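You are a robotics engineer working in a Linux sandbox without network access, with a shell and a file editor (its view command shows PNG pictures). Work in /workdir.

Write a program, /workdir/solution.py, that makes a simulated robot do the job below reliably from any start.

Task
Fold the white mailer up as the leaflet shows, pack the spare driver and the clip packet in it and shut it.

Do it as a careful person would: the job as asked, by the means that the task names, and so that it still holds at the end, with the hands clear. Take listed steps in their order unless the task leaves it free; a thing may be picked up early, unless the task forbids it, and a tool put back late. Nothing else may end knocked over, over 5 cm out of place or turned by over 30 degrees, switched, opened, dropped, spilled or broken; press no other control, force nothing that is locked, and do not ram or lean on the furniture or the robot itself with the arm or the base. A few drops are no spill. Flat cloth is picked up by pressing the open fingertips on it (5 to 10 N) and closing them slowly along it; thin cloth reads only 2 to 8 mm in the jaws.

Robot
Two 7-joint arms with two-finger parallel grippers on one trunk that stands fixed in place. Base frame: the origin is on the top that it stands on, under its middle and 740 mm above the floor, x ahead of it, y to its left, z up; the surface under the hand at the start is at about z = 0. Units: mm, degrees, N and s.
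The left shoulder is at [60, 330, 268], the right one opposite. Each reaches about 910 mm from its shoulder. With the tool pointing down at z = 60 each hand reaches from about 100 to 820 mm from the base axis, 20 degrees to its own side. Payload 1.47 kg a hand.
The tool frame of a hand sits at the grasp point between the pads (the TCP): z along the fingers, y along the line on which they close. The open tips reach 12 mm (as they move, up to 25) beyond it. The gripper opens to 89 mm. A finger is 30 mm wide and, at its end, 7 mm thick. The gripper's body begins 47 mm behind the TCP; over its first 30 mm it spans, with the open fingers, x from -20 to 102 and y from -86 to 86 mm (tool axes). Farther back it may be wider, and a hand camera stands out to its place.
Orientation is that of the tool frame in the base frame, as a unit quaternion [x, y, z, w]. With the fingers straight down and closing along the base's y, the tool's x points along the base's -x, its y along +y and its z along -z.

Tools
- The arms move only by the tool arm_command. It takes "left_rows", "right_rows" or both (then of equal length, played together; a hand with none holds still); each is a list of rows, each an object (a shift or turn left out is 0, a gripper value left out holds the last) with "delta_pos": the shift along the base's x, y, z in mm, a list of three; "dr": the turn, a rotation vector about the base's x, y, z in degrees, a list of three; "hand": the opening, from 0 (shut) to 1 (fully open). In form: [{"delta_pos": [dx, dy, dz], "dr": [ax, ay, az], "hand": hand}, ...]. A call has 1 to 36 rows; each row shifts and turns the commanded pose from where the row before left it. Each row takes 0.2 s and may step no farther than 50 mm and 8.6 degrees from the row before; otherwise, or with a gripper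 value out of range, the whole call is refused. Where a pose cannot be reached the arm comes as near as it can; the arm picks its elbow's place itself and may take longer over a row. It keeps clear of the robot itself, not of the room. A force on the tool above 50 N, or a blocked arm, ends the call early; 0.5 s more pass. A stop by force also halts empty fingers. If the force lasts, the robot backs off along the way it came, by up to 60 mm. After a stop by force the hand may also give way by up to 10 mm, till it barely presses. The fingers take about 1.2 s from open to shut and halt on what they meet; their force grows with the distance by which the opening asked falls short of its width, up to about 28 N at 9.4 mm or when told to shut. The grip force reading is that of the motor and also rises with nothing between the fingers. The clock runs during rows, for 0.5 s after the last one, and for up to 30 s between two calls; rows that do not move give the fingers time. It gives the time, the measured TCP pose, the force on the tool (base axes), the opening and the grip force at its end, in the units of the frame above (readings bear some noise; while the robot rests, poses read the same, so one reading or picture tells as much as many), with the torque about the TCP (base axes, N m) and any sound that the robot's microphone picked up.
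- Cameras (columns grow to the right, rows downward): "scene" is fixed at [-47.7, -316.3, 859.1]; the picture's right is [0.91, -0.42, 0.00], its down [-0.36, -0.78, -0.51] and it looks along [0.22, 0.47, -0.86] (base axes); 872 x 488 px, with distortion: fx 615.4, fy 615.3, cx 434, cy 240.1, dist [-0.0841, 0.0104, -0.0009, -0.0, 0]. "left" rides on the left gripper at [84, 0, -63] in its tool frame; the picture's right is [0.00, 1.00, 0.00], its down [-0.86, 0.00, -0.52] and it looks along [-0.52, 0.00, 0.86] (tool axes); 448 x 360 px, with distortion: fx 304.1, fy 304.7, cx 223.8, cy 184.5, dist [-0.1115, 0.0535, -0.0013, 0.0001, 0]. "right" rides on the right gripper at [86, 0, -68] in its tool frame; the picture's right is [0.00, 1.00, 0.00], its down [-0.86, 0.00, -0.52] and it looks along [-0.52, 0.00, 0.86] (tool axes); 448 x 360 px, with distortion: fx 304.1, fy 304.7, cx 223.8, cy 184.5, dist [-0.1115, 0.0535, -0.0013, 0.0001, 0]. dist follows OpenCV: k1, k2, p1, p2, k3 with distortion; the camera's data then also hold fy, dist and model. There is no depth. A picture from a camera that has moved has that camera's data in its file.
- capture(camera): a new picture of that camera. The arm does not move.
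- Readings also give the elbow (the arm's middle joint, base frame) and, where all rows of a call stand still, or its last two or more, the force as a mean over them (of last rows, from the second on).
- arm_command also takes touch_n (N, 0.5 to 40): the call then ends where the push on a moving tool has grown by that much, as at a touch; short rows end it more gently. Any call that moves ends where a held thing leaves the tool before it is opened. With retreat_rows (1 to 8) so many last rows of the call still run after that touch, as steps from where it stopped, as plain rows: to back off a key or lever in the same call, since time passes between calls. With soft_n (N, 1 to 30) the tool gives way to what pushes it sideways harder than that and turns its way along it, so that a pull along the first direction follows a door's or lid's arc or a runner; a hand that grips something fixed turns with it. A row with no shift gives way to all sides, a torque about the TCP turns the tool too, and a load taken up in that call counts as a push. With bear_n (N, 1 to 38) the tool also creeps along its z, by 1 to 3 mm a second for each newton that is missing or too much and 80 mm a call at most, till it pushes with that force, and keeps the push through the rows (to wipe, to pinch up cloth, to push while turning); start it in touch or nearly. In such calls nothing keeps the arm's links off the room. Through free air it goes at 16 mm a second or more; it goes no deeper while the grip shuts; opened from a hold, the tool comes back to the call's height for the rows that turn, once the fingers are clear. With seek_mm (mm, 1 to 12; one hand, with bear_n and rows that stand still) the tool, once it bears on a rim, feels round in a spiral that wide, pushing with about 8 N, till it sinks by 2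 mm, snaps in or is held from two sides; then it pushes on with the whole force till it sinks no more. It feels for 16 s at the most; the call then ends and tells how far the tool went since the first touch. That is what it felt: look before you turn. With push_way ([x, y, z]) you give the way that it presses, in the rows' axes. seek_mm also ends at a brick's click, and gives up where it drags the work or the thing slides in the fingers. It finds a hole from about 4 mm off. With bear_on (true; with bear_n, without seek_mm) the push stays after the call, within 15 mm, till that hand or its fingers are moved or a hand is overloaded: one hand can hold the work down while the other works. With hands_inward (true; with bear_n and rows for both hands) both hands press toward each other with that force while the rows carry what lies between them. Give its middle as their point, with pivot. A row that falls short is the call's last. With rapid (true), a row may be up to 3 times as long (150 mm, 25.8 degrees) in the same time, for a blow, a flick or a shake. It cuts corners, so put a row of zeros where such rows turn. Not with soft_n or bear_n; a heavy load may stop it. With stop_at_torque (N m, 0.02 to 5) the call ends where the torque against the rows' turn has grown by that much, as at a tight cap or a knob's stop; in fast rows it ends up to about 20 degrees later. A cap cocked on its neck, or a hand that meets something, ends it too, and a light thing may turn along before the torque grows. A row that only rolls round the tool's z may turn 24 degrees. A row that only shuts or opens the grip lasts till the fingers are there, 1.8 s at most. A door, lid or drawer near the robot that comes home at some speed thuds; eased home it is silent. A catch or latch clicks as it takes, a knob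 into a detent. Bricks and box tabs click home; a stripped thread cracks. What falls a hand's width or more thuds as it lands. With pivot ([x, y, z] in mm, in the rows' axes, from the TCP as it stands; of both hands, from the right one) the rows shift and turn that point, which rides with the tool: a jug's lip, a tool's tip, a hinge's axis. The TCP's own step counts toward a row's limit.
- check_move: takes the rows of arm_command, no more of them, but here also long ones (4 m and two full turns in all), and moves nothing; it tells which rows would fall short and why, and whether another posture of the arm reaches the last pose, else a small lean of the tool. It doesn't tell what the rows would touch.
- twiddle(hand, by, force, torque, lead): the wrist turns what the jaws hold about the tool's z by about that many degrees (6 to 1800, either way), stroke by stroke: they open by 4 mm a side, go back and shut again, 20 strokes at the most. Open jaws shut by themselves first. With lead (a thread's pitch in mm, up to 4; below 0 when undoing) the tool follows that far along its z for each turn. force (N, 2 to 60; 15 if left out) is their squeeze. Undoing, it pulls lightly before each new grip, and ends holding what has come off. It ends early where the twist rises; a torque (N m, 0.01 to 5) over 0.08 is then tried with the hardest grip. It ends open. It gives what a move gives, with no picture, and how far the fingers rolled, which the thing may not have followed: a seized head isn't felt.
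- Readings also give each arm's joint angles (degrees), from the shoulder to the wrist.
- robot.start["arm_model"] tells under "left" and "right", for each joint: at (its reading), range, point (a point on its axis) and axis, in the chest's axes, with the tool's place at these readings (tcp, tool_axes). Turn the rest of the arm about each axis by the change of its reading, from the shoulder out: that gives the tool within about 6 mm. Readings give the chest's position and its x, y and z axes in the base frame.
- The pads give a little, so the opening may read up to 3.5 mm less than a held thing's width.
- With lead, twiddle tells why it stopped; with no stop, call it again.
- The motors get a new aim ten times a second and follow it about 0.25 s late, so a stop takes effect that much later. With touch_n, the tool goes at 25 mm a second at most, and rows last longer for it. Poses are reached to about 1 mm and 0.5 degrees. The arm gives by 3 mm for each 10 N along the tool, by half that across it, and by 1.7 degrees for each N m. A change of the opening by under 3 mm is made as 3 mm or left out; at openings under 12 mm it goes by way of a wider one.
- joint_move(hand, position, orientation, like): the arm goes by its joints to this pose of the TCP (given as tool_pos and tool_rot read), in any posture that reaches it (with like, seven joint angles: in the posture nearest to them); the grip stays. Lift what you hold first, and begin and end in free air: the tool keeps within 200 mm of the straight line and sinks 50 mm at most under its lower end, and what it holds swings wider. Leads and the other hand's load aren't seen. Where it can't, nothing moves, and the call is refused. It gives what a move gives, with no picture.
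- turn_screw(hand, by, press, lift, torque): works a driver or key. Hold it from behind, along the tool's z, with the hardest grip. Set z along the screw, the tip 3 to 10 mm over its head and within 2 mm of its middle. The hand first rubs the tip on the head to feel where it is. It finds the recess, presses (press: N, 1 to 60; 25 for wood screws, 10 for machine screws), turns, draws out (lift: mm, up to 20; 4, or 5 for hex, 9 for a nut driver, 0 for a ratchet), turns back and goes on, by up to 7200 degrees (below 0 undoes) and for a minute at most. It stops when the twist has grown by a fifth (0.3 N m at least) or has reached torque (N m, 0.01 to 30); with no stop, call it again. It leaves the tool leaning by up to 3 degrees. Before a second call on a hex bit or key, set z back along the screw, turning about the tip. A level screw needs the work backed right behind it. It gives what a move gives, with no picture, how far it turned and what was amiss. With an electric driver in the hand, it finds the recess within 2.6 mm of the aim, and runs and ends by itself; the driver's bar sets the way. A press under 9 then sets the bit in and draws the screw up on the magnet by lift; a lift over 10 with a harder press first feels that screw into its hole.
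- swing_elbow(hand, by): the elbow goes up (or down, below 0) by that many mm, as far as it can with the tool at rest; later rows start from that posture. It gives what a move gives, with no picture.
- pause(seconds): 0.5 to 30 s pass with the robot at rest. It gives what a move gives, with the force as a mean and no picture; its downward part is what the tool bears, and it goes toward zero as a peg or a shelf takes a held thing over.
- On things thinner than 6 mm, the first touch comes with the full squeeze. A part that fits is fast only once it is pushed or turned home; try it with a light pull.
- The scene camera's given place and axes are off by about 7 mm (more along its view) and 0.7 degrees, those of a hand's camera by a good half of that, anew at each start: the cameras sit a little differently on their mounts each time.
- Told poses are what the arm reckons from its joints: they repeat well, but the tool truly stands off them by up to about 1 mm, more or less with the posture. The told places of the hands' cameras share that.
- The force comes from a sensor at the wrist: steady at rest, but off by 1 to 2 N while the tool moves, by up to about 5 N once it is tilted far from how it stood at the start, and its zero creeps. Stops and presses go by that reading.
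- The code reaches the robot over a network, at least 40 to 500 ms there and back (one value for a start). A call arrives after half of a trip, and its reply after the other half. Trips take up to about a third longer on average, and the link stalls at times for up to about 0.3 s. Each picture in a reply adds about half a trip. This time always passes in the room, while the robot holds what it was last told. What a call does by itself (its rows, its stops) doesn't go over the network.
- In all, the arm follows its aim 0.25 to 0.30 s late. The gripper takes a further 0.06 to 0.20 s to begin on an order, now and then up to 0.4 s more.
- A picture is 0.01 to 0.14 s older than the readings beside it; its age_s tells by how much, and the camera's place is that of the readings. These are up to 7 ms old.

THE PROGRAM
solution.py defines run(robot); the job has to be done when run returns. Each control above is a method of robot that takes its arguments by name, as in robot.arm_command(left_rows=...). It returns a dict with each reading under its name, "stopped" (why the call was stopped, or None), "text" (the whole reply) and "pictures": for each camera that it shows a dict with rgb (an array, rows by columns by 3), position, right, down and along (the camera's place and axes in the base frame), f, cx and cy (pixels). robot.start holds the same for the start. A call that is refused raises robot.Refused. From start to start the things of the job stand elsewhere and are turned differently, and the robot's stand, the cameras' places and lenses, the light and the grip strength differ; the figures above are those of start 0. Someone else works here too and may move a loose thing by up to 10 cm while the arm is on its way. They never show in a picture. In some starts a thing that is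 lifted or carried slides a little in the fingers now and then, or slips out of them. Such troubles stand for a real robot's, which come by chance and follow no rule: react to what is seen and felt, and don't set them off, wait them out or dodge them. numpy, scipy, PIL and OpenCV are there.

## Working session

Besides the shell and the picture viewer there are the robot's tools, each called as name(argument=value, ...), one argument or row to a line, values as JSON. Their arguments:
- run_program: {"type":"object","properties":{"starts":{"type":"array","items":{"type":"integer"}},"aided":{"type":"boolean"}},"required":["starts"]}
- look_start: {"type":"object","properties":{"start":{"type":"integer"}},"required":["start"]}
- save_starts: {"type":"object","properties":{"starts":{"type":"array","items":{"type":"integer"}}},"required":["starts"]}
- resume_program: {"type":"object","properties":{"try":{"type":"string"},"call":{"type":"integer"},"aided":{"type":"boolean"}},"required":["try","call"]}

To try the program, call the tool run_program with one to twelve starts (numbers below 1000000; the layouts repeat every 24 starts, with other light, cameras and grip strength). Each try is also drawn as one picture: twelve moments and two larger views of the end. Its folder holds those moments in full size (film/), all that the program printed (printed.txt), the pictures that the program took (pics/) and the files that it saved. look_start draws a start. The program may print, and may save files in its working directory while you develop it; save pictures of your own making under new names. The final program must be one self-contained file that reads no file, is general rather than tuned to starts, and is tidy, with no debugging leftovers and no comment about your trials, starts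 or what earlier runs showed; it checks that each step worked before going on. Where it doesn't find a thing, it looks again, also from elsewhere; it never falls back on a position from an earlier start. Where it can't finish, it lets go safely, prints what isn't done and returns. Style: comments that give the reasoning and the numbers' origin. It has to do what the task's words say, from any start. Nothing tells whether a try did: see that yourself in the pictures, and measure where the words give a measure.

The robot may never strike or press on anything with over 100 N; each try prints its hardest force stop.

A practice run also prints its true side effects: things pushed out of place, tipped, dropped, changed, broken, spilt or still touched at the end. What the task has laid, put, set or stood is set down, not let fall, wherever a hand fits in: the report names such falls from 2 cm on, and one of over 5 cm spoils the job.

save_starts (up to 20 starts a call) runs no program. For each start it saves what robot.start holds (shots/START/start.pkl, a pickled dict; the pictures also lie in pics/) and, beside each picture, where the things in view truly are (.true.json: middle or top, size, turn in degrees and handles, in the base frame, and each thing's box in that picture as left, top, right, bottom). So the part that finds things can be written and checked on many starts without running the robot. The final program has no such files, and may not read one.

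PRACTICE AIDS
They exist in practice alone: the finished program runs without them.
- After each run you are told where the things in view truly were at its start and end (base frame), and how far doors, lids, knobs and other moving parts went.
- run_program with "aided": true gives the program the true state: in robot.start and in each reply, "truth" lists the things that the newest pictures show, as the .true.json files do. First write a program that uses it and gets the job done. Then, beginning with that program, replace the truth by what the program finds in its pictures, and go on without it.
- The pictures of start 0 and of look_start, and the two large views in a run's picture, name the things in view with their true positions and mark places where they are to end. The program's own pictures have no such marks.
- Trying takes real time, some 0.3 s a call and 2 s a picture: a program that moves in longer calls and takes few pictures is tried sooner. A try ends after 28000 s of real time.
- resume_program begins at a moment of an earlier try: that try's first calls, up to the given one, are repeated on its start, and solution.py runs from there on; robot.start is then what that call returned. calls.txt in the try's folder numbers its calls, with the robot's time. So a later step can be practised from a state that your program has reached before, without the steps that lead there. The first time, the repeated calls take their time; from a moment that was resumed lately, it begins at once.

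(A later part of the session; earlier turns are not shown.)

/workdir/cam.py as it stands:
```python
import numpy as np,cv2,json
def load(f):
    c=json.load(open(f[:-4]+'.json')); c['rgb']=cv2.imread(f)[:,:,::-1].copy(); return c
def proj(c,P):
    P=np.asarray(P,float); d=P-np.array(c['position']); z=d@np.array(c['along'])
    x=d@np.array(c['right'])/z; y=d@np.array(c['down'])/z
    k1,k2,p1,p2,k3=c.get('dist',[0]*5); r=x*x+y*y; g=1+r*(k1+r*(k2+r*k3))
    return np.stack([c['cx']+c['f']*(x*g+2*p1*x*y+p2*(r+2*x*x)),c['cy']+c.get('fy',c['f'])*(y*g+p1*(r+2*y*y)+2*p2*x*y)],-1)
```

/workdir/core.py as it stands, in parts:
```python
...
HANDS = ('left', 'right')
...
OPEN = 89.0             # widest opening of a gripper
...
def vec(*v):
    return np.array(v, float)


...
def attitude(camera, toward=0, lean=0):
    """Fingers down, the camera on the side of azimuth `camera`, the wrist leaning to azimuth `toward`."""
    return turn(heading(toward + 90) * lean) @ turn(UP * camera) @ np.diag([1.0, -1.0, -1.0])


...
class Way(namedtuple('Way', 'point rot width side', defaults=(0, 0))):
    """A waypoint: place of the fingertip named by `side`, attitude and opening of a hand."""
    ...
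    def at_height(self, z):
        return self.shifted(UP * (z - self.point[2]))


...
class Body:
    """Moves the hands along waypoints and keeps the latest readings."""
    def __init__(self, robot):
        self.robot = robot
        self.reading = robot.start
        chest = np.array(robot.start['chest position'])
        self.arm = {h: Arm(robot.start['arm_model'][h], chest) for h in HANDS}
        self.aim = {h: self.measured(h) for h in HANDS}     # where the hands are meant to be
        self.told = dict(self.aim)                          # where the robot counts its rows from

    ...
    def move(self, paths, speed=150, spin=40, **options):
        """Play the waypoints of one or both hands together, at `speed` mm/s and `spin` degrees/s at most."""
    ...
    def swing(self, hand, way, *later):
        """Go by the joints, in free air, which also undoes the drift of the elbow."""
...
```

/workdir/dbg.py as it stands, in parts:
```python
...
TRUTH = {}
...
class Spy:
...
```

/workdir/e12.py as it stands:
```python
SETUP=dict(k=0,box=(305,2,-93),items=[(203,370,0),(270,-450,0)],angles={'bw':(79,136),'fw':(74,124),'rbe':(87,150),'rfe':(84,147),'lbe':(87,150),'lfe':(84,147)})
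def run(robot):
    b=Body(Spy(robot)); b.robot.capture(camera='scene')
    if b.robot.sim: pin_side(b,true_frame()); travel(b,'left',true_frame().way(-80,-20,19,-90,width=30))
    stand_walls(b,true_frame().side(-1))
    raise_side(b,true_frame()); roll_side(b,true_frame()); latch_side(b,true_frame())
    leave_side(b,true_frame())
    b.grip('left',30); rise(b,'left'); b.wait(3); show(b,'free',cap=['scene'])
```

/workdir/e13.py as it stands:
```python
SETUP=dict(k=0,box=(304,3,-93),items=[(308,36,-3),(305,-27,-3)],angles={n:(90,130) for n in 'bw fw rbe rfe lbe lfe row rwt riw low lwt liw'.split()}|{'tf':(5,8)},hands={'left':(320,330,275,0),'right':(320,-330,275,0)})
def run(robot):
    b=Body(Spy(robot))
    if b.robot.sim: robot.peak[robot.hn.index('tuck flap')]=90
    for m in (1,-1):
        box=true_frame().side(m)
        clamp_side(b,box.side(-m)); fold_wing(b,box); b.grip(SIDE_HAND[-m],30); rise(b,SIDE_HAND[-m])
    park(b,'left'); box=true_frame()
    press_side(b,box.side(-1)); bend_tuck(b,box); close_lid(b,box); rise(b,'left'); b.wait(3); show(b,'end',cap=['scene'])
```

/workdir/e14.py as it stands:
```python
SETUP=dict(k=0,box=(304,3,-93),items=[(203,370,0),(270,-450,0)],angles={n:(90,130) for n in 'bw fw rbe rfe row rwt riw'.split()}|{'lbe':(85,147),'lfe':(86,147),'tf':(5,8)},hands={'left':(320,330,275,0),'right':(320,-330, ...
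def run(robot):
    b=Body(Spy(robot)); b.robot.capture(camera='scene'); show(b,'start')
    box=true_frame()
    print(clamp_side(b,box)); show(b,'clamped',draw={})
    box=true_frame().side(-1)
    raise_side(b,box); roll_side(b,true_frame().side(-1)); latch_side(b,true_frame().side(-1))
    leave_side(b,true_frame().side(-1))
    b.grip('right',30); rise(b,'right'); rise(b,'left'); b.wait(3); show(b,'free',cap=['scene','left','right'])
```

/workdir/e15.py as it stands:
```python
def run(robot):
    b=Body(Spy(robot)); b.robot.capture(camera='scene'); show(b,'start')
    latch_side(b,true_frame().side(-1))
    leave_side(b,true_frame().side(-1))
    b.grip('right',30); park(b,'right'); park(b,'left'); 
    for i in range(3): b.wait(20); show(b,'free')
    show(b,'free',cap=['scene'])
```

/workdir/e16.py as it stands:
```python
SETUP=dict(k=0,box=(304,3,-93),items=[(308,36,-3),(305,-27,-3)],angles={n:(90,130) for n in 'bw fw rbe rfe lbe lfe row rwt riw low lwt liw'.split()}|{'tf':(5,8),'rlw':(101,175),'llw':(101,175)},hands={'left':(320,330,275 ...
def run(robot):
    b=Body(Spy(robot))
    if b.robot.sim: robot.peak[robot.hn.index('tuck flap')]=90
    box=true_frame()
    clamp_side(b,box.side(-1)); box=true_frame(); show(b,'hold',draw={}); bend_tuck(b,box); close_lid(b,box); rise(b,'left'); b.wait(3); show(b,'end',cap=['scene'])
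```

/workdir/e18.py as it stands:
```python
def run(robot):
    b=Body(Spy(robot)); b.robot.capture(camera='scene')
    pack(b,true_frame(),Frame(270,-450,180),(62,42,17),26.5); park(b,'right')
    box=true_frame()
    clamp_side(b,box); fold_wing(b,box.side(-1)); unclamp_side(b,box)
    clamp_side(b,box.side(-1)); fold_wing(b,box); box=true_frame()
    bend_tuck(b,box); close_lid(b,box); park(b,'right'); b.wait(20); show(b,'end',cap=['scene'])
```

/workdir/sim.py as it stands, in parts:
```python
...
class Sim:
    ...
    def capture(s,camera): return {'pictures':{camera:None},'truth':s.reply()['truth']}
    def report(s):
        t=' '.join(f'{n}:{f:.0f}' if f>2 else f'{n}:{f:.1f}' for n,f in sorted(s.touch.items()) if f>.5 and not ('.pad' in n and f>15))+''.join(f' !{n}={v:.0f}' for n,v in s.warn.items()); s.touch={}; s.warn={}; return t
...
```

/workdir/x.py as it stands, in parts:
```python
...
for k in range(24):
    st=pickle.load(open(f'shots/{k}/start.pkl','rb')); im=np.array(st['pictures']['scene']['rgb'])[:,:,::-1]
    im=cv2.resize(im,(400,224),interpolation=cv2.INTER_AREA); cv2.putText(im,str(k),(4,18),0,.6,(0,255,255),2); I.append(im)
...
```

View /workdir/pics/m.png

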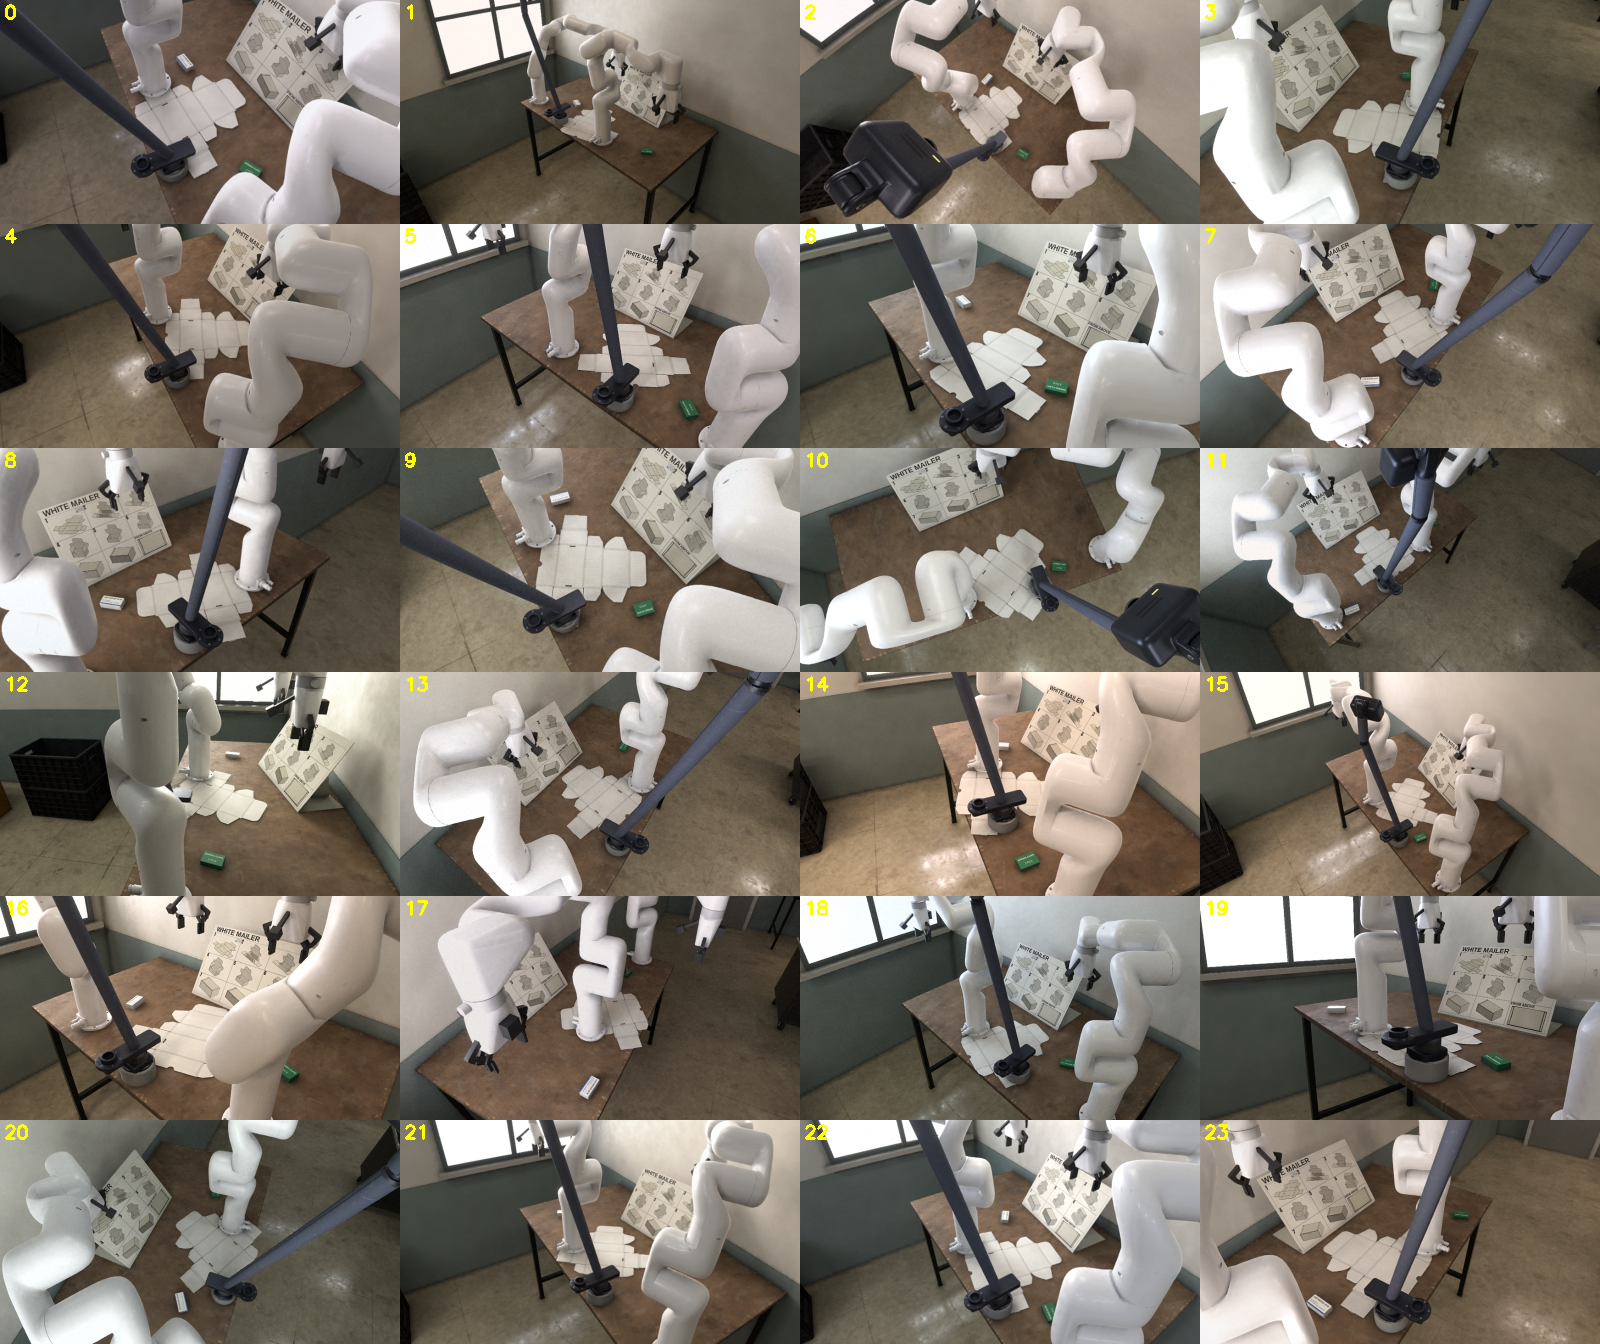

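```bash
cd /workdir; mv e6.py e7.py e8.py e9.py e10.py e11.py e12.py e13.py e14.py e15.py e16.py e18.py old/; cat old/e6.py old/e8.py | cut -c1-220; cat > e20.py <<'E'
SETUP=dict(k=int(ARGS[0])) if 'ARGS' in globals() else None
def run(robot):
    import pickle
    b=Body(Spy(robot)); P=[]
    def snap(h):
        r=b.robot.capture(camera=h); P.append(dict(hand=h,pic=r['pictures'][h],reading={k:v for k,v in b.reading.items() if k not in('pictures','truth','arm_model')}))
    b.move({h:[b.aim[h].at_height(320)] for h in HANDS},speed=220)
    out=lambda h:Way(vec(290,np.sign(b.arm[h].shoulder[1])*540,320),attitude(0),OPEN)
    for h in HANDS: b.swing(h,out(h)); snap(h)
    for h,s in (('left',1),('right',-1)):
        ways=[Way(vec(x,s*y,300),attitude(s*a),OPEN) for x,y,a in ((270,120,90),(280,40,0),(230,-60,-90),(270,0,-180))]
        b.swing(h,*ways)
        for w in ways:
            if w is not ways[0]: b.swing(h,w)
            snap(h)
        b.swing(h,out(h))
    pickle.dump(dict(P=P,T=TRUTH),open('survey.pkl','wb')); print(b.reading['time'],round(_time.time()-_T0),round(_T0)%10000)
    if b.robot.sim: print(robot.report())
E
for k in 0 16 19 22; do python3 t.py e20.py $k; done; ./mk.sh e20.py
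```

```text
SETUP=dict(k=0,items=[(203,370,0),(270,-450,0)])
def run(robot):
    b=Body(Spy(robot)); F=true_frame()
    hinge=hinge_frame(F,-30,206.7,90,180)
    hold(b,'right',F.way(15,136,0,-60,-70,24),25); show(b,'hold')
    hinge=pry(b,'left',hinge,TUCK); show(b,'let go')
    print(take_flap(b,'left',hinge,TUCK)); b.go('left',b.aim['left'].shifted(UP*6)); show(b,'pinch',draw={})
    b.go('right',b.aim['right'].at_height(30),F.way(150,120,100,-60,-70,10)); travel(b,'right',Way(vec(300,-300,HIGH),attitude(0)))
    A=Frame(150,0,-90); B=Frame(297,0,-90)
    b.go('left',carried(b.aim['left'],true_frame(),A),speed=100); show(b,'A')
    flat=raise_back(b,true_frame(),B); F=true_frame()
    pin_side(b,B); crease_back(b,B,flat)
SETUP=dict(k=0,box=(297,0,-90),items=[(203,370,0),(270,-450,0)],angles={'bw':(80,136)})
def run(robot):
    b=Body(Spy(robot)); B=Frame(297,2,-90)
    pry_front(b,B)
    pin_side(b,B); crease_front(b,true_frame()); show(b,'',cap=['scene']); rise(b,'left'); rise(b,'right')
    fold_ears(b,true_frame()); fold_ears(b,true_frame().side(-1)); rise(b,'left'); rise(b,'right'); show(b,'',cap=['scene'])
14.100000000001378 1 5661

13.900000000001311 1 5662

14.100000000001378 1 5663

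13.900000000001311 1 5665
```

run_program(
  starts=[24,25,26,27,28,29,30,31,32,33,34,35],
  aided=true,
)

```text
start 24: the program ran to its end; ended at 36 s after 23 calls; force stops 0; side effects: none; picture: runs/039_start24/film.png
truly, at the start (base frame, mm): white mailer middle [70.0, 152.0, 2.0], turned -85.0 degrees; spare driver middle [203.0, 370.0, 11.0], turned -82.0 degrees; clip packet middle [217.0, -117.0, 9.0], turned -59.0 degrees; leaflet middle [486.0, 128.0, 133.0], turned -81.0 degrees; white mailer tuck flap middle [304.0, 173.0, 2.0], turned to -0.0 degrees (shut 90.0, open 0.0); white mailer right lid wing middle [237.0, 72.0, 2.0], turned to 0.0 degrees (shut 90.0, open 0.0); white mailer lid middle [229.0, 167.0, 2.0], turned to -0.0 degrees (shut 90.0, open 0.0)
truly, at the end (base frame, mm): white mailer middle [70.0, 152.0, 2.0], turned -85.0 degrees; spare driver middle [203.0, 370.0, 11.0], turned -82.0 degrees; clip packet middle [217.0, -117.0, 9.0], turned -59.0 degrees; white mailer left lid wing middle [220.0, 261.0, 2.0], turned to 0.0 degrees (shut 90.0, open 0.0)
truly, parts that move: white mailer tuck flap turns from 90 (shut) to 0 (open) degrees: -0 at the start, -0 to -0 on the way, -0 at the end; white mailer right lid wing turns from 90 (shut) to 0 (open) degrees: 0 at the start, 0 to 0 on the way, 0 at the end; white mailer lid turns from 90 (shut) to 0 (open) degrees: -0 at the start, -0 to -0 on the way, -0 at the end; white mailer left lid wing turns from 90 (shut) to 0 (open) degrees: 0 at the start, 0 to 0 on the way, 0 at the end; white mailer back wall turns from 90 (shut) to 0 (open) degrees: -0 at the start, -0 to -0 on the way, -0 at the end; white mailer right back ear turns from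 90 (shut) to 0 (open) degrees: 0 at the start, 0 to 0 on the way, 0 at the end; white mailer left back ear turns from 90 (shut) to 0 (open) degrees: 0 at the start, 0 to 0 on the way, 0 at the end; white mailer right outer wall turns from 90 (shut) to 0 (open) degrees: -0 at the start, -0 to -0 on the way, -0 at the end
36.4 66 5753

start 25: the program ran to its end; ended at 37 s after 23 calls; force stops 0; side effects: none; picture: runs/039_start25/film.png
truly, at the start (base frame, mm): white mailer middle [65.0, -166.0, 2.0], turned -73.0 degrees; spare driver middle [215.0, 92.0, 11.0], turned -110.0 degrees; white mailer inside top [69.0, -165.0, 3.0], turned -73.0 degrees; clip packet middle [149.0, -590.0, 9.0], turned 127.0 degrees; leaflet middle [499.0, -290.0, 133.0], turned -94.0 degrees; white mailer tuck flap middle [290.0, -98.0, 2.0], turned to -0.0 degrees (shut 90.0, open 0.0); white mailer lid middle [218.0, -120.0, 2.0], turned to -0.0 degrees (shut 90.0, open 0.0); white mailer left lid wing middle [190.0, -29.0, 2.0], turned to 0.0 degrees (shut 90.0, open 0.0); white mailer right lid wing middle [245.0, -211.0, 2.0], turned to 0.0 degrees (shut 90.0, open 0.0)
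truly, at the end (base frame, mm): white mailer middle [65.0, -166.0, 2.0], turned -73.0 degrees; spare driver middle [215.0, 92.0, 11.0], turned -110.0 degrees; white mailer inside top [69.0, -165.0, 3.0], turned -73.0 degrees; clip packet middle [149.0, -590.0, 9.0], turned 127.0 degrees; leaflet middle [499.0, -290.0, 133.0], turned -94.0 degrees; white mailer right inner wall middle [119.0, -342.0, 2.0], turned to -0.0 degrees (shut 90.0, open 0.0); white mailer right wall top middle [109.0, -310.0, 2.0], turned to -0.0 degrees (shut 90.0, open 0.0)
truly, parts that move: white mailer tuck flap turns from 90 (shut) to 0 (open) degrees: -0 at the start, -0 to -0 on the way, -0 at the end; white mailer lid turns from 90 (shut) to 0 (open) degrees: -0 at the start, -0 to -0 on the way, -0 at the end; white mailer left lid wing turns from 90 (shut) to 0 (open) degrees: 0 at the start, 0 to 0 on the way, 0 at the end; white mailer right lid wing turns from 90 (shut) to 0 (open) degrees: 0 at the start, 0 to 0 on the way, 0 at the end; white mailer right inner wall turns from 90 (shut) to 0 (open) degrees: -0 at the start, -0 to -0 on the way, -0 at the end; white mailer right wall top turns from 90 (shut) to 0 (open) degrees: -0 at the start, -0 to -0 on the way, -0 at the end; white mailer left back ear turns from 90 (shut) to 0 (open) degrees: 0 at the start, 0 to 0 on the way, 0 at the end; white mailer left inner wall turns from 90 (shut) to 0 (open) degrees: -0 at the start, -0 to -0 on the way, -0 at the end
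37.0 60 5796

start 26: the program ran to its end; ended at 41 s after 23 calls; force stops 0; side effects: none; picture: runs/039_start26/film.png
truly, at the start (base frame, mm): white mailer middle [63.0, 157.0, 2.0], turned -96.0 degrees; spare driver middle [256.0, 322.0, 11.0], turned 6.0 degrees; clip packet middle [75.0, -150.0, 9.0], turned -78.0 degrees; leaflet middle [511.0, 124.0, 133.0], turned -85.0 degrees; white mailer tuck flap middle [296.0, 133.0, 2.0], turned to -0.0 degrees (shut 90.0, open 0.0); white mailer right lid wing middle [212.0, 46.0, 2.0], turned to 0.0 degrees (shut 90.0, open 0.0); white mailer lid middle [222.0, 140.0, 2.0], turned to -0.0 degrees (shut 90.0, open 0.0); white mailer left lid wing middle [231.0, 235.0, 2.0], turned to 0.0 degrees (shut 90.0, open 0.0); white mailer right back ear middle [131.0, 48.0, 2.0], turned to 0.0 degrees (shut 90.0, open 0.0); white mailer back wall middle [143.0, 148.0, 2.0], turned to -0.0 degrees (shut 90.0, open 0.0)
truly, at the end (base frame, mm): white mailer middle [63.0, 157.0, 2.0], turned -96.0 degrees; spare driver middle [256.0, 322.0, 11.0], turned 6.0 degrees; clip packet middle [75.0, -150.0, 9.0], turned -78.0 degrees
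truly, parts that move: white mailer tuck flap turns from 90 (shut) to 0 (open) degrees: -0 at the start, -0 to -0 on the way, -0 at the end; white mailer right lid wing turns from 90 (shut) to 0 (open) degrees: 0 at the start, 0 to 0 on the way, 0 at the end; white mailer lid turns from 90 (shut) to 0 (open) degrees: -0 at the start, -0 to -0 on the way, -0 at the end; white mailer left lid wing turns from 90 (shut) to 0 (open) degrees: 0 at the start, 0 to 0 on the way, 0 at the end; white mailer right back ear turns from 90 (shut) to 0 (open) degrees: 0 at the start, 0 to 0 on the way, 0 at the end; white mailer back wall turns from 90 (shut) to 0 (open) degrees: -0 at the start, -0 to -0 on the way, -0 at the end; white mailer left inner wall turns from 90 (shut) to 0 (open) degrees: -0 at the start, -0 to -0 on the way, -0 at the end; white mailer left back ear turns from 90 (shut) to 0 (open) degrees: 0 at the start, 0 to 0 on the way, 0 at the end
40.7 71 5753

start 27: the program ran to its end; ended at 42 s after 23 calls; force stops 0; side effects: none; picture: runs/039_start27/film.png
truly, at the start (base frame, mm): white mailer middle [50.0, -172.0, 2.0], turned -76.0 degrees; spare driver middle [206.0, 195.0, 11.0], turned 35.0 degrees; white mailer inside top [54.0, -171.0, 3.0], turned -76.0 degrees; clip packet middle [165.0, -449.0, 9.0], turned -154.0 degrees; leaflet middle [493.0, -214.0, 133.0], turned -91.0 degrees; white mailer tuck flap middle [277.0, -114.0, 2.0], turned to -0.0 degrees (shut 90.0, open 0.0); white mailer left lid wing middle [181.0, -41.0, 2.0], turned to 0.0 degrees (shut 90.0, open 0.0); white mailer lid middle [204.0, -133.0, 2.0], turned to -0.0 degrees (shut 90.0, open 0.0)
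truly, at the end (base frame, mm): white mailer middle [50.0, -172.0, 2.0], turned -76.0 degrees; spare driver middle [206.0, 195.0, 11.0], turned 35.0 degrees; white mailer inside top [54.0, -171.0, 3.0], turned -76.0 degrees; clip packet middle [165.0, -449.0, 9.0], turned -154.0 degrees; white mailer right inner wall middle [95.0, -350.0, 2.0], turned to -0.0 degrees (shut 90.0, open 0.0); white mailer right wall top middle [87.0, -317.0, 2.0], turned to -0.0 degrees (shut 90.0, open 0.0)
truly, parts that move: white mailer tuck flap turns from 90 (shut) to 0 (open) degrees: -0 at the start, -0 to -0 on the way, -0 at the end; white mailer left lid wing turns from 90 (shut) to 0 (open) degrees: 0 at the start, 0 to 0 on the way, 0 at the end; white mailer lid turns from 90 (shut) to 0 (open) degrees: -0 at the start, -0 to -0 on the way, -0 at the end; white mailer right inner wall turns from 90 (shut) to 0 (open) degrees: -0 at the start, -0 to -0 on the way, -0 at the end; white mailer right wall top turns from 90 (shut) to 0 (open) degrees: -0 at the start, -0 to -0 on the way, -0 at the end; white mailer left inner wall turns from 90 (shut) to 0 (open) degrees: -0 at the start, -0 to -0 on the way, -0 at the end; white mailer left outer wall turns from 90 (shut) to 0 (open) degrees: -0 at the start, -0 to -0 on the way, -0 at the end; white mailer back wall turns from 90 (shut) to 0 (open) degrees: -0 at the start, -0 to -0 on the way, -0 at the end
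41.7 74 5754

start 28: the program ran to its end; ended at 42 s after 23 calls; force stops 0; side effects: none; picture: runs/039_start28/film.png
truly, at the start (base frame, mm): white mailer middle [140.0, 155.0, 2.0], turned -116.0 degrees; spare driver middle [107.0, 522.0, 11.0], turned -35.0 degrees; white mailer inside top [143.0, 153.0, 3.0], turned -116.0 degrees; clip packet middle [72.0, -152.0, 9.0], turned -141.0 degrees; leaflet middle [493.0, 230.0, 133.0], turned -84.0 degrees; white mailer tuck flap middle [351.0, 53.0, 2.0], turned to -0.0 degrees (shut 90.0, open 0.0); white mailer lid middle [283.0, 85.0, 2.0], turned to -0.0 degrees (shut 90.0, open 0.0); white mailer left lid wing middle [324.0, 171.0, 2.0], turned to 0.0 degrees (shut 90.0, open 0.0); white mailer right lid wing middle [242.0, 0.0, 2.0], turned to 0.0 degrees (shut 90.0, open 0.0); white mailer back wall middle [212.0, 120.0, 2.0], turned to -0.0 degrees (shut 90.0, open 0.0); white mailer left back ear middle [255.0, 212.0, 2.0], turned to 0.0 degrees (shut 90.0, open 0.0); white mailer right back ear middle [167.0, 29.0, 2.0], turned to 0.0 degrees (shut 90.0, open 0.0)
truly, at the end (base frame, mm): white mailer middle [140.0, 155.0, 2.0], turned -116.0 degrees; spare driver middle [107.0, 522.0, 11.0], turned -35.0 degrees; white mailer inside top [143.0, 153.0, 3.0], turned -116.0 degrees; clip packet middle [72.0, -152.0, 9.0], turned -141.0 degrees; white mailer left inner wall middle [220.0, 320.0, 2.0], turned to -0.0 degrees (shut 90.0, open 0.0); white mailer left wall top middle [205.0, 290.0, 2.0], turned to -0.0 degrees (shut 90.0, open 0.0); leaflet middle [493.0, 230.0, 133.0], turned -84.0 degrees; white mailer left outer wall middle [190.0, 258.0, 2.0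], turned to -0.0 degrees (shut 90.0, open 0.0)
truly, parts that move: white mailer tuck flap turns from 90 (shut) to 0 (open) degrees: -0 at the start, -0 to -0 on the way, -0 at the end; white mailer lid turns from 90 (shut) to 0 (open) degrees: -0 at the start, -0 to -0 on the way, -0 at the end; white mailer left lid wing turns from 90 (shut) to 0 (open) degrees: 0 at the start, 0 to 0 on the way, 0 at the end; white mailer right lid wing turns from 90 (shut) to 0 (open) degrees: 0 at the start, 0 to 0 on the way, 0 at the end; white mailer back wall turns from 90 (shut) to 0 (open) degrees: -0 at the start, -0 to -0 on the way, -0 at the end; white mailer left back ear turns from 90 (shut) to 0 (open) degrees: 0 at the start, 0 to 0 on the way, 0 at the end; white mailer right back ear turns from 90 (shut) to 0 (open) degrees: 0 at the start, 0 to 0 on the way, 0 at the end; white mailer left inner wall turns from 90 (shut) to 0 (open) degrees: -0 at the start, -0 to -0 on the way, -0 at the end
41.6 67 5728

start 29: the program ran to its end; ended at 40 s after 23 calls; force stops 0; side effects: none; picture: runs/039_start29/film.png
truly, at the start (base frame, mm): white mailer middle [173.0, 56.0, 2.0], turned -52.0 degrees; spare driver middle [195.0, 525.0, 11.0], turned 75.0 degrees; white mailer inside top [176.0, 58.0, 3.0], turned -52.0 degrees; clip packet middle [113.0, -201.0, 9.0], turned 50.0 degrees; leaflet middle [527.0, 215.0, 133.0], turned -93.0 degrees; white mailer right lid wing middle [356.0, 79.0, 2.0], turned to 0.0 degrees (shut 90.0, open 0.0); white mailer right back ear middle [297.0, 24.0, 2.0], turned to 0.0 degrees (shut 90.0, open 0.0); white mailer lid middle [298.0, 154.0, 2.0], turned to -0.0 degrees (shut 90.0, open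 0.0); white mailer right wall top middle [265.0, -63.0, 2.0], turned to -0.0 degrees (shut 90.0, open 0.0); white mailer right outer wall middle [243.0, -35.0, 2.0], turned to -0.0 degrees (shut 90.0, open 0.0); white mailer right inner wall middle [286.0, -89.0, 2.0], turned to -0.0 degrees (shut 90.0, open 0.0); white mailer tuck flap middle [358.0, 200.0, 2.0], turned to -0.0 degrees (shut 90.0, open 0.0); white mailer back wall middle [236.0, 105.0, 2.0], turned to -0.0 degrees (shut 90.0, open 0.0); white mailer left lid wing middle [240.0, 228.0, 2.0], turned to 0.0 degrees (shut 90.0, open 0.0); white mailer right front ear middle [173.0, -73.0, 2.0], turned to -0.0 degrees (shut 90.0, open 0.0); white mailer left back ear middle [173.0, 184.0, 2.0], turned to 0.0 degrees (shut 90.0, open 0.0)
truly, at the end (base frame, mm): white mailer middle [173.0, 56.0, 2.0], turned -52.0 degrees; white mailer inside top [176.0, 58.0, 3.0], turned -52.0 degrees; clip packet middle [113.0, -201.0, 9.0], turned 50.0 degrees
truly, parts that move: white mailer right lid wing turns from 90 (shut) to 0 (open) degrees: 0 at the start, 0 to 0 on the way, 0 at the end; white mailer right back ear turns from 90 (shut) to 0 (open) degrees: 0 at the start, 0 to 0 on the way, 0 at the end; white mailer lid turns from 90 (shut) to 0 (open) degrees: -0 at the start, -0 to -0 on the way, -0 at the end; white mailer right wall top turns from 90 (shut) to 0 (open) degrees: -0 at the start, -0 to -0 on the way, -0 at the end; white mailer right outer wall turns from 90 (shut) to 0 (open) degrees: -0 at the start, -0 to -0 on the way, -0 at the end; white mailer right inner wall turns from 90 (shut) to 0 (open) degrees: -0 at the start, -0 to -0 on the way, -0 at the end; white mailer tuck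 flap turns from 90 (shut) to 0 (open) degrees: -0 at the start, -0 to -0 on the way, -0 at the end; white mailer back wall turns from 90 (shut) to 0 (open) degrees: -0 at the start, -0 to -0 on the way, -0 at the end
40.1 64 5797

start 30: the program ran to its end; ended at 39 s after 23 calls; force stops 0; side effects: none; picture: runs/039_start30/film.png
truly, at the start (base frame, mm): white mailer middle [93.0, 169.0, 2.0], turned -77.0 degrees; spare driver middle [267.0, 550.0, 11.0], turned -95.0 degrees; white mailer inside top [97.0, 170.0, 3.0], turned -77.0 degrees; clip packet middle [236.0, -17.0, 9.0], turned 125.0 degrees; leaflet middle [518.0, 154.0, 133.0], turned -83.0 degrees; white mailer right lid wing middle [270.0, 112.0, 2.0], turned to 0.0 degrees (shut 90.0, open 0.0); white mailer tuck flap middle [322.0, 221.0, 2.0], turned to -0.0 degrees (shut 90.0, open 0.0); white mailer right back ear middle [193.0, 88.0, 2.0], turned to 0.0 degrees (shut 90.0, open 0.0); white mailer lid middle [249.0, 205.0, 2.0], turned to -0.0 degrees (shut 90.0, open 0.0); white mailer right inner wall middle [135.0, -10.0, 2.0], turned to -0.0 degrees (shut 90.0, open 0.0); white mailer back wall middle [172.0, 187.0, 2.0], turned to -0.0 degrees (shut 90.0, open 0.0); white mailer right wall top middle [127.0, 23.0, 2.0], turned to -0.0 degrees (shut 90.0, open 0.0); white mailer right outer wall middle [119.0, 57.0, 2.0], turned to -0.0 degrees (shut 90.0, open 0.0); white mailer left lid wing middle [227.0, 297.0, 2.0], turned to 0.0 degrees (shut 90.0, open 0.0)
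truly, at the end (base frame, mm): white mailer middle [93.0, 169.0, 2.0], turned -77.0 degrees; spare driver middle [267.0, 550.0, 11.0], turned -95.0 degrees; white mailer inside top [97.0, 170.0, 3.0], turned -77.0 degrees; clip packet middle [236.0, -17.0, 9.0], turned 125.0 degrees; white mailer left lid wing middle [227.0, 297.0, 2.0], turned to 0.0 degrees (shut 90.0, open 0.0); white mailer left back ear middle [148.0, 285.0, 2.0], turned to 0.0 degrees (shut 90.0, open 0.0)
truly, parts that move: white mailer right lid wing turns from 90 (shut) to 0 (open) degrees: 0 at the start, 0 to 0 on the way, 0 at the end; white mailer tuck flap turns from 90 (shut) to 0 (open) degrees: -0 at the start, -0 to -0 on the way, -0 at the end; white mailer right back ear turns from 90 (shut) to 0 (open) degrees: 0 at the start, 0 to 0 on the way, 0 at the end; white mailer lid turns from 90 (shut) to 0 (open) degrees: -0 at the start, -0 to -0 on the way, -0 at the end; white mailer right inner wall turns from 90 (shut) to 0 (open) degrees: -0 at the start, -0 to -0 on the way, -0 at the end; white mailer back wall turns from 90 (shut) to 0 (open) degrees: -0 at the start, -0 to -0 on the way, -0 at the end; white mailer right wall top turns from 90 (shut) to 0 (open) degrees: -0 at the start, -0 to -0 on the way, -0 at the end; white mailer right outer wall turns from 90 (shut) to 0 (open) degrees: -0 at the start, -0 to -0 on the way, -0 at the end
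39.2 61 5802

start 31: the program ran to its end; ended at 40 s after 23 calls; force stops 0; side effects: none; picture: runs/039_start31/film.png
truly, at the start (base frame, mm): white mailer middle [99.0, -165.0, 2.0], turned -111.0 degrees; spare driver middle [117.0, 139.0, 11.0], turned -139.0 degrees; white mailer inside top [103.0, -166.0, 3.0], turned -111.0 degrees; clip packet middle [191.0, -449.0, 9.0], turned 115.0 degrees; leaflet middle [478.0, -207.0, 133.0], turned -104.0 degrees; white mailer left lid wing middle [282.0, -134.0, 2.0], turned to 0.0 degrees (shut 90.0, open 0.0); white mailer tuck flap middle [318.0, -250.0, 2.0], turned to -0.0 degrees (shut 90.0, open 0.0); white mailer left back ear middle [210.0, -99.0, 2.0], turned to 0.0 degrees (shut 90.0, open 0.0); white mailer lid middle [248.0, -223.0, 2.0], turned to -0.0 degrees (shut 90.0, open 0.0); white mailer left inner wall middle [166.0, 6.0, 2.0], turned to -0.0 degrees (shut 90.0, open 0.0); white mailer left wall top middle [154.0, -25.0, 2.0], turned to -0.0 degrees (shut 90.0, open 0.0); white mailer left outer wall middle [141.0, -58.0, 2.0], turned to -0.0 degrees (shut 90.0, open 0.0); white mailer back wall middle [174.0, -194.0, 2.0], turned to -0.0 degrees (shut 90.0, open 0.0); white mailer right lid wing middle [213.0, -311.0, 2.0], turned to 0.0 degrees (shut 90.0, open 0.0)
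truly, at the end (base frame, mm): white mailer middle [99.0, -165.0, 2.0], turned -111.0 degrees; spare driver middle [117.0, 139.0, 11.0], turned -139.0 degrees; white mailer inside top [103.0, -166.0, 3.0], turned -111.0 degrees; clip packet middle [191.0, -449.0, 9.0], turned 115.0 degrees; white mailer right lid wing middle [213.0, -311.0, 2.0], turned to 0.0 degrees (shut 90.0, open 0.0); white mailer tuck flap middle [318.0, -250.0, 2.0], turned to -0.0 degrees (shut 90.0, open 0.0); white mailer right back ear middle [136.0, -288.0, 2.0], turned to 0.0 degrees (shut 90.0, open 0.0)
truly, parts that move: white mailer left lid wing turns from 90 (shut) to 0 (open) degrees: 0 at the start, 0 to 0 on the way, 0 at the end; white mailer tuck flap turns from 90 (shut) to 0 (open) degrees: -0 at the start, -0 to -0 on the way, -0 at the end; white mailer left back ear turns from 90 (shut) to 0 (open) degrees: 0 at the start, 0 to 0 on the way, 0 at the end; white mailer lid turns from 90 (shut) to 0 (open) degrees: -0 at the start, -0 to -0 on the way, -0 at the end; white mailer left inner wall turns from 90 (shut) to 0 (open) degrees: -0 at the start, -0 to -0 on the way, -0 at the end; white mailer left wall top turns from 90 (shut) to 0 (open) degrees: -0 at the start, -0 to -0 on the way, -0 at the end; white mailer left outer wall turns from 90 (shut) to 0 (open) degrees: -0 at the start, -0 to -0 on the way, -0 at the end; white mailer back wall turns from 90 (shut) to 0 (open) degrees: -0 at the start, -0 to -0 on the way, -0 at the end
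40.3 70 5755

start 32: the program ran to its end; ended at 40 s after 23 calls; force stops 0; side effects: none; picture: runs/039_start32/film.png
truly, at the start (base frame, mm): white mailer middle [110.0, -185.0, 2.0], turned -27.0 degrees; spare driver middle [273.0, 117.0, 11.0], turned -140.0 degrees; white mailer inside top [112.0, -182.0, 3.0], turned -27.0 degrees; clip packet middle [181.0, -511.0, 9.0], turned -83.0 degrees; leaflet middle [509.0, -15.0, 133.0], turned -89.0 degrees; white mailer right lid wing middle [267.0, -87.0, 2.0], turned to 0.0 degrees (shut 90.0, open 0.0); white mailer right back ear middle [237.0, -161.0, 2.0], turned to 0.0 degrees (shut 90.0, open 0.0); white mailer tuck flap middle [217.0, 24.0, 2.0], turned to -0.0 degrees (shut 90.0, open 0.0); white mailer right inner wall middle [274.0, -269.0, 2.0], turned to -0.0 degrees (shut 90.0, open 0.0); white mailer lid middle [183.0, -43.0, 2.0], turned to -0.0 degrees (shut 90.0, open 0.0); white mailer right wall top middle [244.0, -253.0, 2.0], turned to -0.0 degrees (shut 90.0, open 0.0); white mailer right outer wall middle [213.0, -238.0, 2.0], turned to -0.0 degrees (shut 90.0, open 0.0); white mailer back wall middle [147.0, -114.0, 2.0], turned to -0.0 degrees (shut 90.0, open 0.0); white mailer left lid wing middle [98.0, -1.0, 2.0], turned to 0.0 degrees (shut 90.0, open 0.0); white mailer right front ear middle [165.0, -302.0, 2.0], turned to -0.0 degrees (shut 90.0, open 0.0)
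truly, at the end (base frame, mm): white mailer middle [110.0, -185.0, 2.0], turned -27.0 degrees; spare driver middle [273.0, 117.0, 11.0], turned -140.0 degrees; white mailer inside top [112.0, -182.0, 3.0], turned -27.0 degrees; clip packet middle [181.0, -511.0, 9.0], turned -83.0 degrees; white mailer right front ear middle [165.0, -302.0, 2.0], turned to -0.0 degrees (shut 90.0, open 0.0); white mailer right inner wall middle [274.0, -269.0, 2.0], turned to -0.0 degrees (shut 90.0, open 0.0); white mailer right wall top middle [244.0, -253.0, 2.0], turned to -0.0 degrees (shut 90.0, open 0.0)
truly, parts that move: white mailer right lid wing turns from 90 (shut) to 0 (open) degrees: 0 at the start, 0 to 0 on the way, 0 at the end; white mailer right back ear turns from 90 (shut) to 0 (open) degrees: 0 at the start, 0 to 0 on the way, 0 at the end; white mailer tuck flap turns from 90 (shut) to 0 (open) degrees: -0 at the start, -0 to -0 on the way, -0 at the end; white mailer right inner wall turns from 90 (shut) to 0 (open) degrees: -0 at the start, -0 to -0 on the way, -0 at the end; white mailer lid turns from 90 (shut) to 0 (open) degrees: -0 at the start, -0 to -0 on the way, -0 at the end; white mailer right wall top turns from 90 (shut) to 0 (open) degrees: -0 at the start, -0 to -0 on the way, -0 at the end; white mailer right outer wall turns from 90 (shut) to 0 (open) degrees: -0 at the start, -0 to -0 on the way, -0 at the end; white mailer back wall turns from 90 (shut) to 0 (open) degrees: -0 at the start, -0 to -0 on the way, -0 at the end
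39.6 61 5725

start 33: the program ran to its end; ended at 38 s after 23 calls; force stops 0; side effects: none; picture: runs/039_start33/film.png
truly, at the start (base frame, mm): white mailer middle [102.0, 154.0, 2.0], turned -122.0 degrees; spare driver middle [197.0, 433.0, 11.0], turned 169.0 degrees; white mailer inside top [105.0, 151.0, 3.0], turned -122.0 degrees; clip packet middle [236.0, -105.0, 9.0], turned 168.0 degrees; leaflet middle [481.0, 115.0, 133.0], turned -83.0 degrees; white mailer tuck flap middle [300.0, 28.0, 2.0], turned to -0.0 degrees (shut 90.0, open 0.0); white mailer left lid wing middle [287.0, 149.0, 2.0], turned to 0.0 degrees (shut 90.0, open 0.0); white mailer lid middle [237.0, 68.0, 2.0], turned to -0.0 degrees (shut 90.0, open 0.0); white mailer right lid wing middle [186.0, -12.0, 2.0], turned to 0.0 degrees (shut 90.0, open 0.0); white mailer left back ear middle [223.0, 197.0, 2.0], turned to 0.0 degrees (shut 90.0, open 0.0); white mailer back wall middle [170.0, 110.0, 2.0], turned to -0.0 degrees (shut 90.0, open 0.0)
truly, at the end (base frame, mm): white mailer middle [102.0, 154.0, 2.0], turned -122.0 degrees; spare driver middle [197.0, 433.0, 11.0], turned 169.0 degrees; white mailer inside top [105.0, 151.0, 3.0], turned -122.0 degrees; clip packet middle [236.0, -105.0, 9.0], turned 168.0 degrees; white mailer left inner wall middle [200.0, 309.0, 2.0], turned to -0.0 degrees (shut 90.0, open 0.0); white mailer left wall top middle [182.0, 280.0, 2.0], turned to -0.0 degrees (shut 90.0, open 0.0)
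truly, parts that move: white mailer tuck flap turns from 90 (shut) to 0 (open) degrees: -0 at the start, -0 to -0 on the way, -0 at the end; white mailer left lid wing turns from 90 (shut) to 0 (open) degrees: 0 at the start, 0 to 0 on the way, 0 at the end; white mailer lid turns from 90 (shut) to 0 (open) degrees: -0 at the start, -0 to -0 on the way, -0 at the end; white mailer right lid wing turns from 90 (shut) to 0 (open) degrees: 0 at the start, 0 to 0 on the way, 0 at the end; white mailer left back ear turns from 90 (shut) to 0 (open) degrees: 0 at the start, 0 to 0 on the way, 0 at the end; white mailer back wall turns from 90 (shut) to 0 (open) degrees: -0 at the start, -0 to -0 on the way, -0 at the end; white mailer left inner wall turns from 90 (shut) to 0 (open) degrees: -0 at the start, -0 to -0 on the way, -0 at the end; white mailer left wall top turns from 90 (shut) to 0 (open) degrees: -0 at the start, -0 to -0 on the way, -0 at the end
38.4 59 5798

start 34: the program ran to its end; ended at 43 s after 23 calls; force stops 0; side effects: none; picture: runs/039_start34/film.png
truly, at the start (base frame, mm): white mailer middle [74.0, 161.0, 2.0], turned -146.0 degrees; spare driver middle [176.0, 384.0, 11.0], turned -137.0 degrees; white mailer inside top [77.0, 158.0, 3.0], turned -146.0 degrees; clip packet middle [52.0, -113.0, 9.0], turned -115.0 degrees; leaflet middle [524.0, 220.0, 133.0], turned -85.0 degrees; white mailer left lid wing middle [242.0, 82.0, 2.0], turned to 0.0 degrees (shut 90.0, open 0.0); white mailer tuck flap middle [205.0, -33.0, 2.0], turned to -0.0 degrees (shut 90.0, open 0.0); white mailer left back ear middle [203.0, 152.0, 2.0], turned to 0.0 degrees (shut 90.0, open 0.0); white mailer lid middle [163.0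, 29.0, 2.0], turned to -0.0 degrees (shut 90.0, open 0.0)
truly, at the end (base frame, mm): white mailer middle [74.0, 161.0, 2.0], turned -146.0 degrees; spare driver middle [176.0, 384.0, 11.0], turned -137.0 degrees; white mailer inside top [77.0, 158.0, 3.0], turned -146.0 degrees; clip packet middle [52.0, -113.0, 9.0], turned -115.0 degrees; white mailer left inner wall middle [227.0, 264.0, 2.0], turned to -0.0 degrees (shut 90.0, open 0.0)
truly, parts that move: white mailer left lid wing turns from 90 (shut) to 0 (open) degrees: 0 at the start, 0 to 0 on the way, 0 at the end; white mailer tuck flap turns from 90 (shut) to 0 (open) degrees: -0 at the start, -0 to -0 on the way, -0 at the end; white mailer left back ear turns from 90 (shut) to 0 (open) degrees: 0 at the start, 0 to 0 on the way, 0 at the end; white mailer lid turns from 90 (shut) to 0 (open) degrees: -0 at the start, -0 to -0 on the way, -0 at the end; white mailer left inner wall turns from 90 (shut) to 0 (open) degrees: -0 at the start, -0 to -0 on the way, -0 at the end; white mailer left wall top turns from 90 (shut) to 0 (open) degrees: -0 at the start, -0 to -0 on the way, -0 at the end; white mailer left outer wall turns from 90 (shut) to 0 (open) degrees: -0 at the start, -0 to -0 on the way, -0 at the end; white mailer back wall turns from 90 (shut) to 0 (open) degrees: -0 at the start, -0 to -0 on the way, -0 at the end
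42.6 66 5727

start 35: the program ran to its end; ended at 39 s after 23 calls; force stops 0; side effects: none; picture: runs/039_start35/film.png
truly, at the start (base frame, mm): white mailer middle [109.0, -110.0, 2.0], turned -95.0 degrees; spare driver middle [13.0, 226.0, 11.0], turned 70.0 degrees; white mailer inside top [113.0, -111.0, 3.0], turned -95.0 degrees; clip packet middle [112.0, -496.0, 9.0], turned -130.0 degrees; leaflet middle [505.0, -90.0, 133.0], turned -92.0 degrees; white mailer tuck flap middle [343.0, -129.0, 2.0], turned to -0.0 degrees (shut 90.0, open 0.0); white mailer left lid wing middle [275.0, -29.0, 2.0], turned to 0.0 degrees (shut 90.0, open 0.0); white mailer lid middle [268.0, -123.0, 2.0], turned to -0.0 degrees (shut 90.0, open 0.0); white mailer right lid wing middle [260.0, -218.0, 2.0], turned to 0.0 degrees (shut 90.0, open 0.0); white mailer back wall middle [190.0, -117.0, 2.0], turned to -0.0 degrees (shut 90.0, open 0.0); white mailer left back ear middle [196.0, -16.0, 2.0], turned to 0.0 degrees (shut 90.0, open 0.0); white mailer right back ear middle [180.0, -218.0, 2.0], turned to 0.0 degrees (shut 90.0, open 0.0); white mailer left outer wall middle [119.0, 4.0, 2.0], turned to -0.0 degrees (shut 90.0, open 0.0); white mailer left wall top middle [121.0, 39.0, 2.0], turned to -0.0 degrees (shut 90.0, open 0.0)
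truly, at the end (base frame, mm): white mailer middle [109.0, -110.0, 2.0], turned -95.0 degrees; spare driver middle [13.0, 226.0, 11.0], turned 70.0 degrees; white mailer inside top [113.0, -111.0, 3.0], turned -95.0 degrees; clip packet middle [112.0, -496.0, 9.0], turned -130.0 degrees
truly, parts that move: white mailer tuck flap turns from 90 (shut) to 0 (open) degrees: -0 at the start, -0 to -0 on the way, -0 at the end; white mailer left lid wing turns from 90 (shut) to 0 (open) degrees: 0 at the start, 0 to 0 on the way, 0 at the end; white mailer lid turns from 90 (shut) to 0 (open) degrees: -0 at the start, -0 to -0 on the way, -0 at the end; white mailer right lid wing turns from 90 (shut) to 0 (open) degrees: 0 at the start, 0 to 0 on the way, 0 at the end; white mailer back wall turns from 90 (shut) to 0 (open) degrees: -0 at the start, -0 to -0 on the way, -0 at the end; white mailer left back ear turns from 90 (shut) to 0 (open) degrees: 0 at the start, 0 to 0 on the way, 0 at the end; white mailer right back ear turns from 90 (shut) to 0 (open) degrees: 0 at the start, 0 to 0 on the way, 0 at the end; white mailer left outer wall turns from 90 (shut) to 0 (open) degrees: -0 at the start, -0 to -0 on the way, -0 at the end
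38.9 57 5726
```

```bash
ls /workdir/runs | tail -3; ls /workdir/runs/$(ls /workdir/runs | tail -1)
```

```text
039_start33
039_start34
039_start35
calls.txt
film
film.png
pics
printed.txt
solution.py
survey.pkl
```

```bash
cd /workdir; cat > x.py <<'E'
import cv2,numpy as np,pickle,sys
S=pickle.load(open(f'runs/039_start{sys.argv[1]}/survey.pkl','rb'))
I=[cv2.resize(np.array(p['pic']['rgb'])[:,:,::-1],(320,257),interpolation=cv2.INTER_AREA) for p in S['P']]
cv2.imwrite('pics/m.png',np.vstack([np.hstack([I[i] for i in r]) for r in ((0,2,3,4,5),(1,6,7,8,9))]))
print({(pickle.load(open(f'shots/{k}/start.pkl','rb'))['pictures']['left']['f']) for k in range(28)})
E
python3 x.py 35
```

```text
{304.1}
```

View /workdir/pics/m.png

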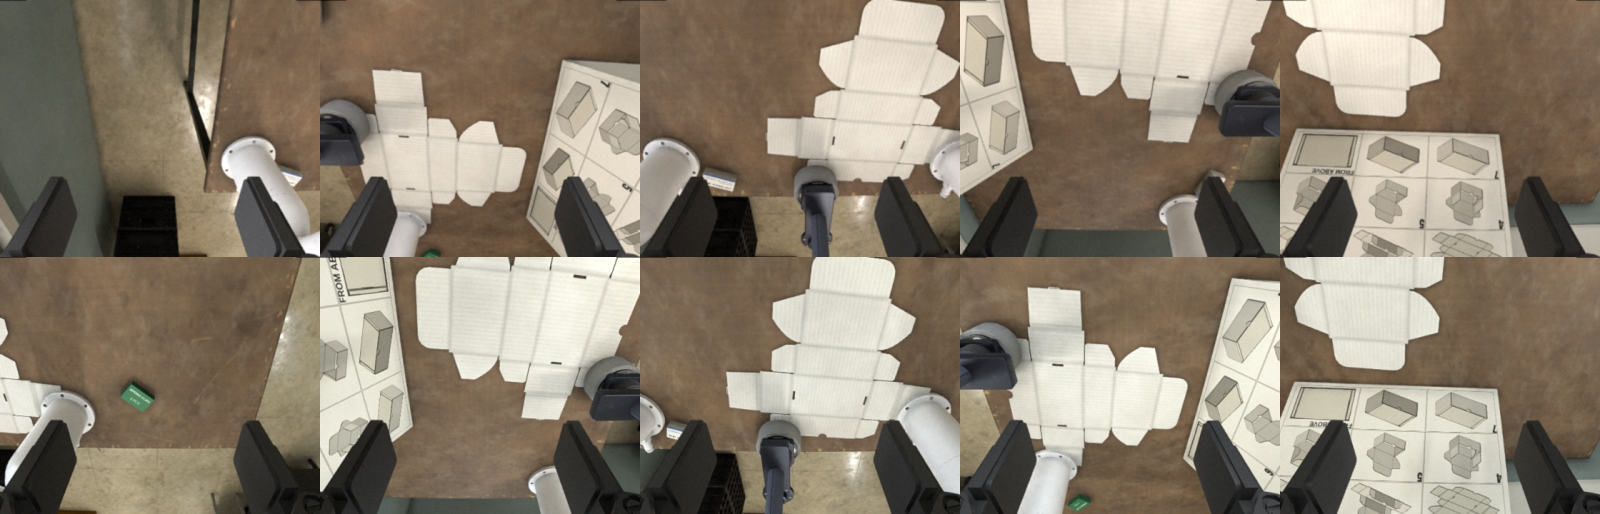

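```bash
cd /workdir; cat > x.py <<'E'
import cv2,numpy as np,pickle
from cam import proj
I=[]
xs=np.arange(760,-160,-5.);ys=np.arange(980,-980,-5.)
G=np.stack([*np.meshgrid(xs,ys,indexing='ij'),np.zeros((len(xs),len(ys)))],-1)
for k in range(24):
    c=pickle.load(open(f'shots/{k}/start.pkl','rb'))['pictures']['scene']; uv=proj(c,G).astype(np.float32)
    im=cv2.remap(np.array(c['rgb'])[:,:,::-1].copy(),uv,None,1); im=cv2.convertScaleAbs(im,alpha=1.35)
    for y in range(-800,801,200):
        for x in range(0,601,200): cv2.circle(im,(int((980-y)/5),int((760-x)/5)),1,(0,255,255),-1)
    cv2.putText(im,str(k),(4,18),0,.6,(0,255,255),2); I.append(im)
cv2.imwrite('pics/m.png',np.vstack([np.hstack(I[i:i+4]) for i in range(0,24,4)]))
E
python3 x.py
```

```text
(no output)
```

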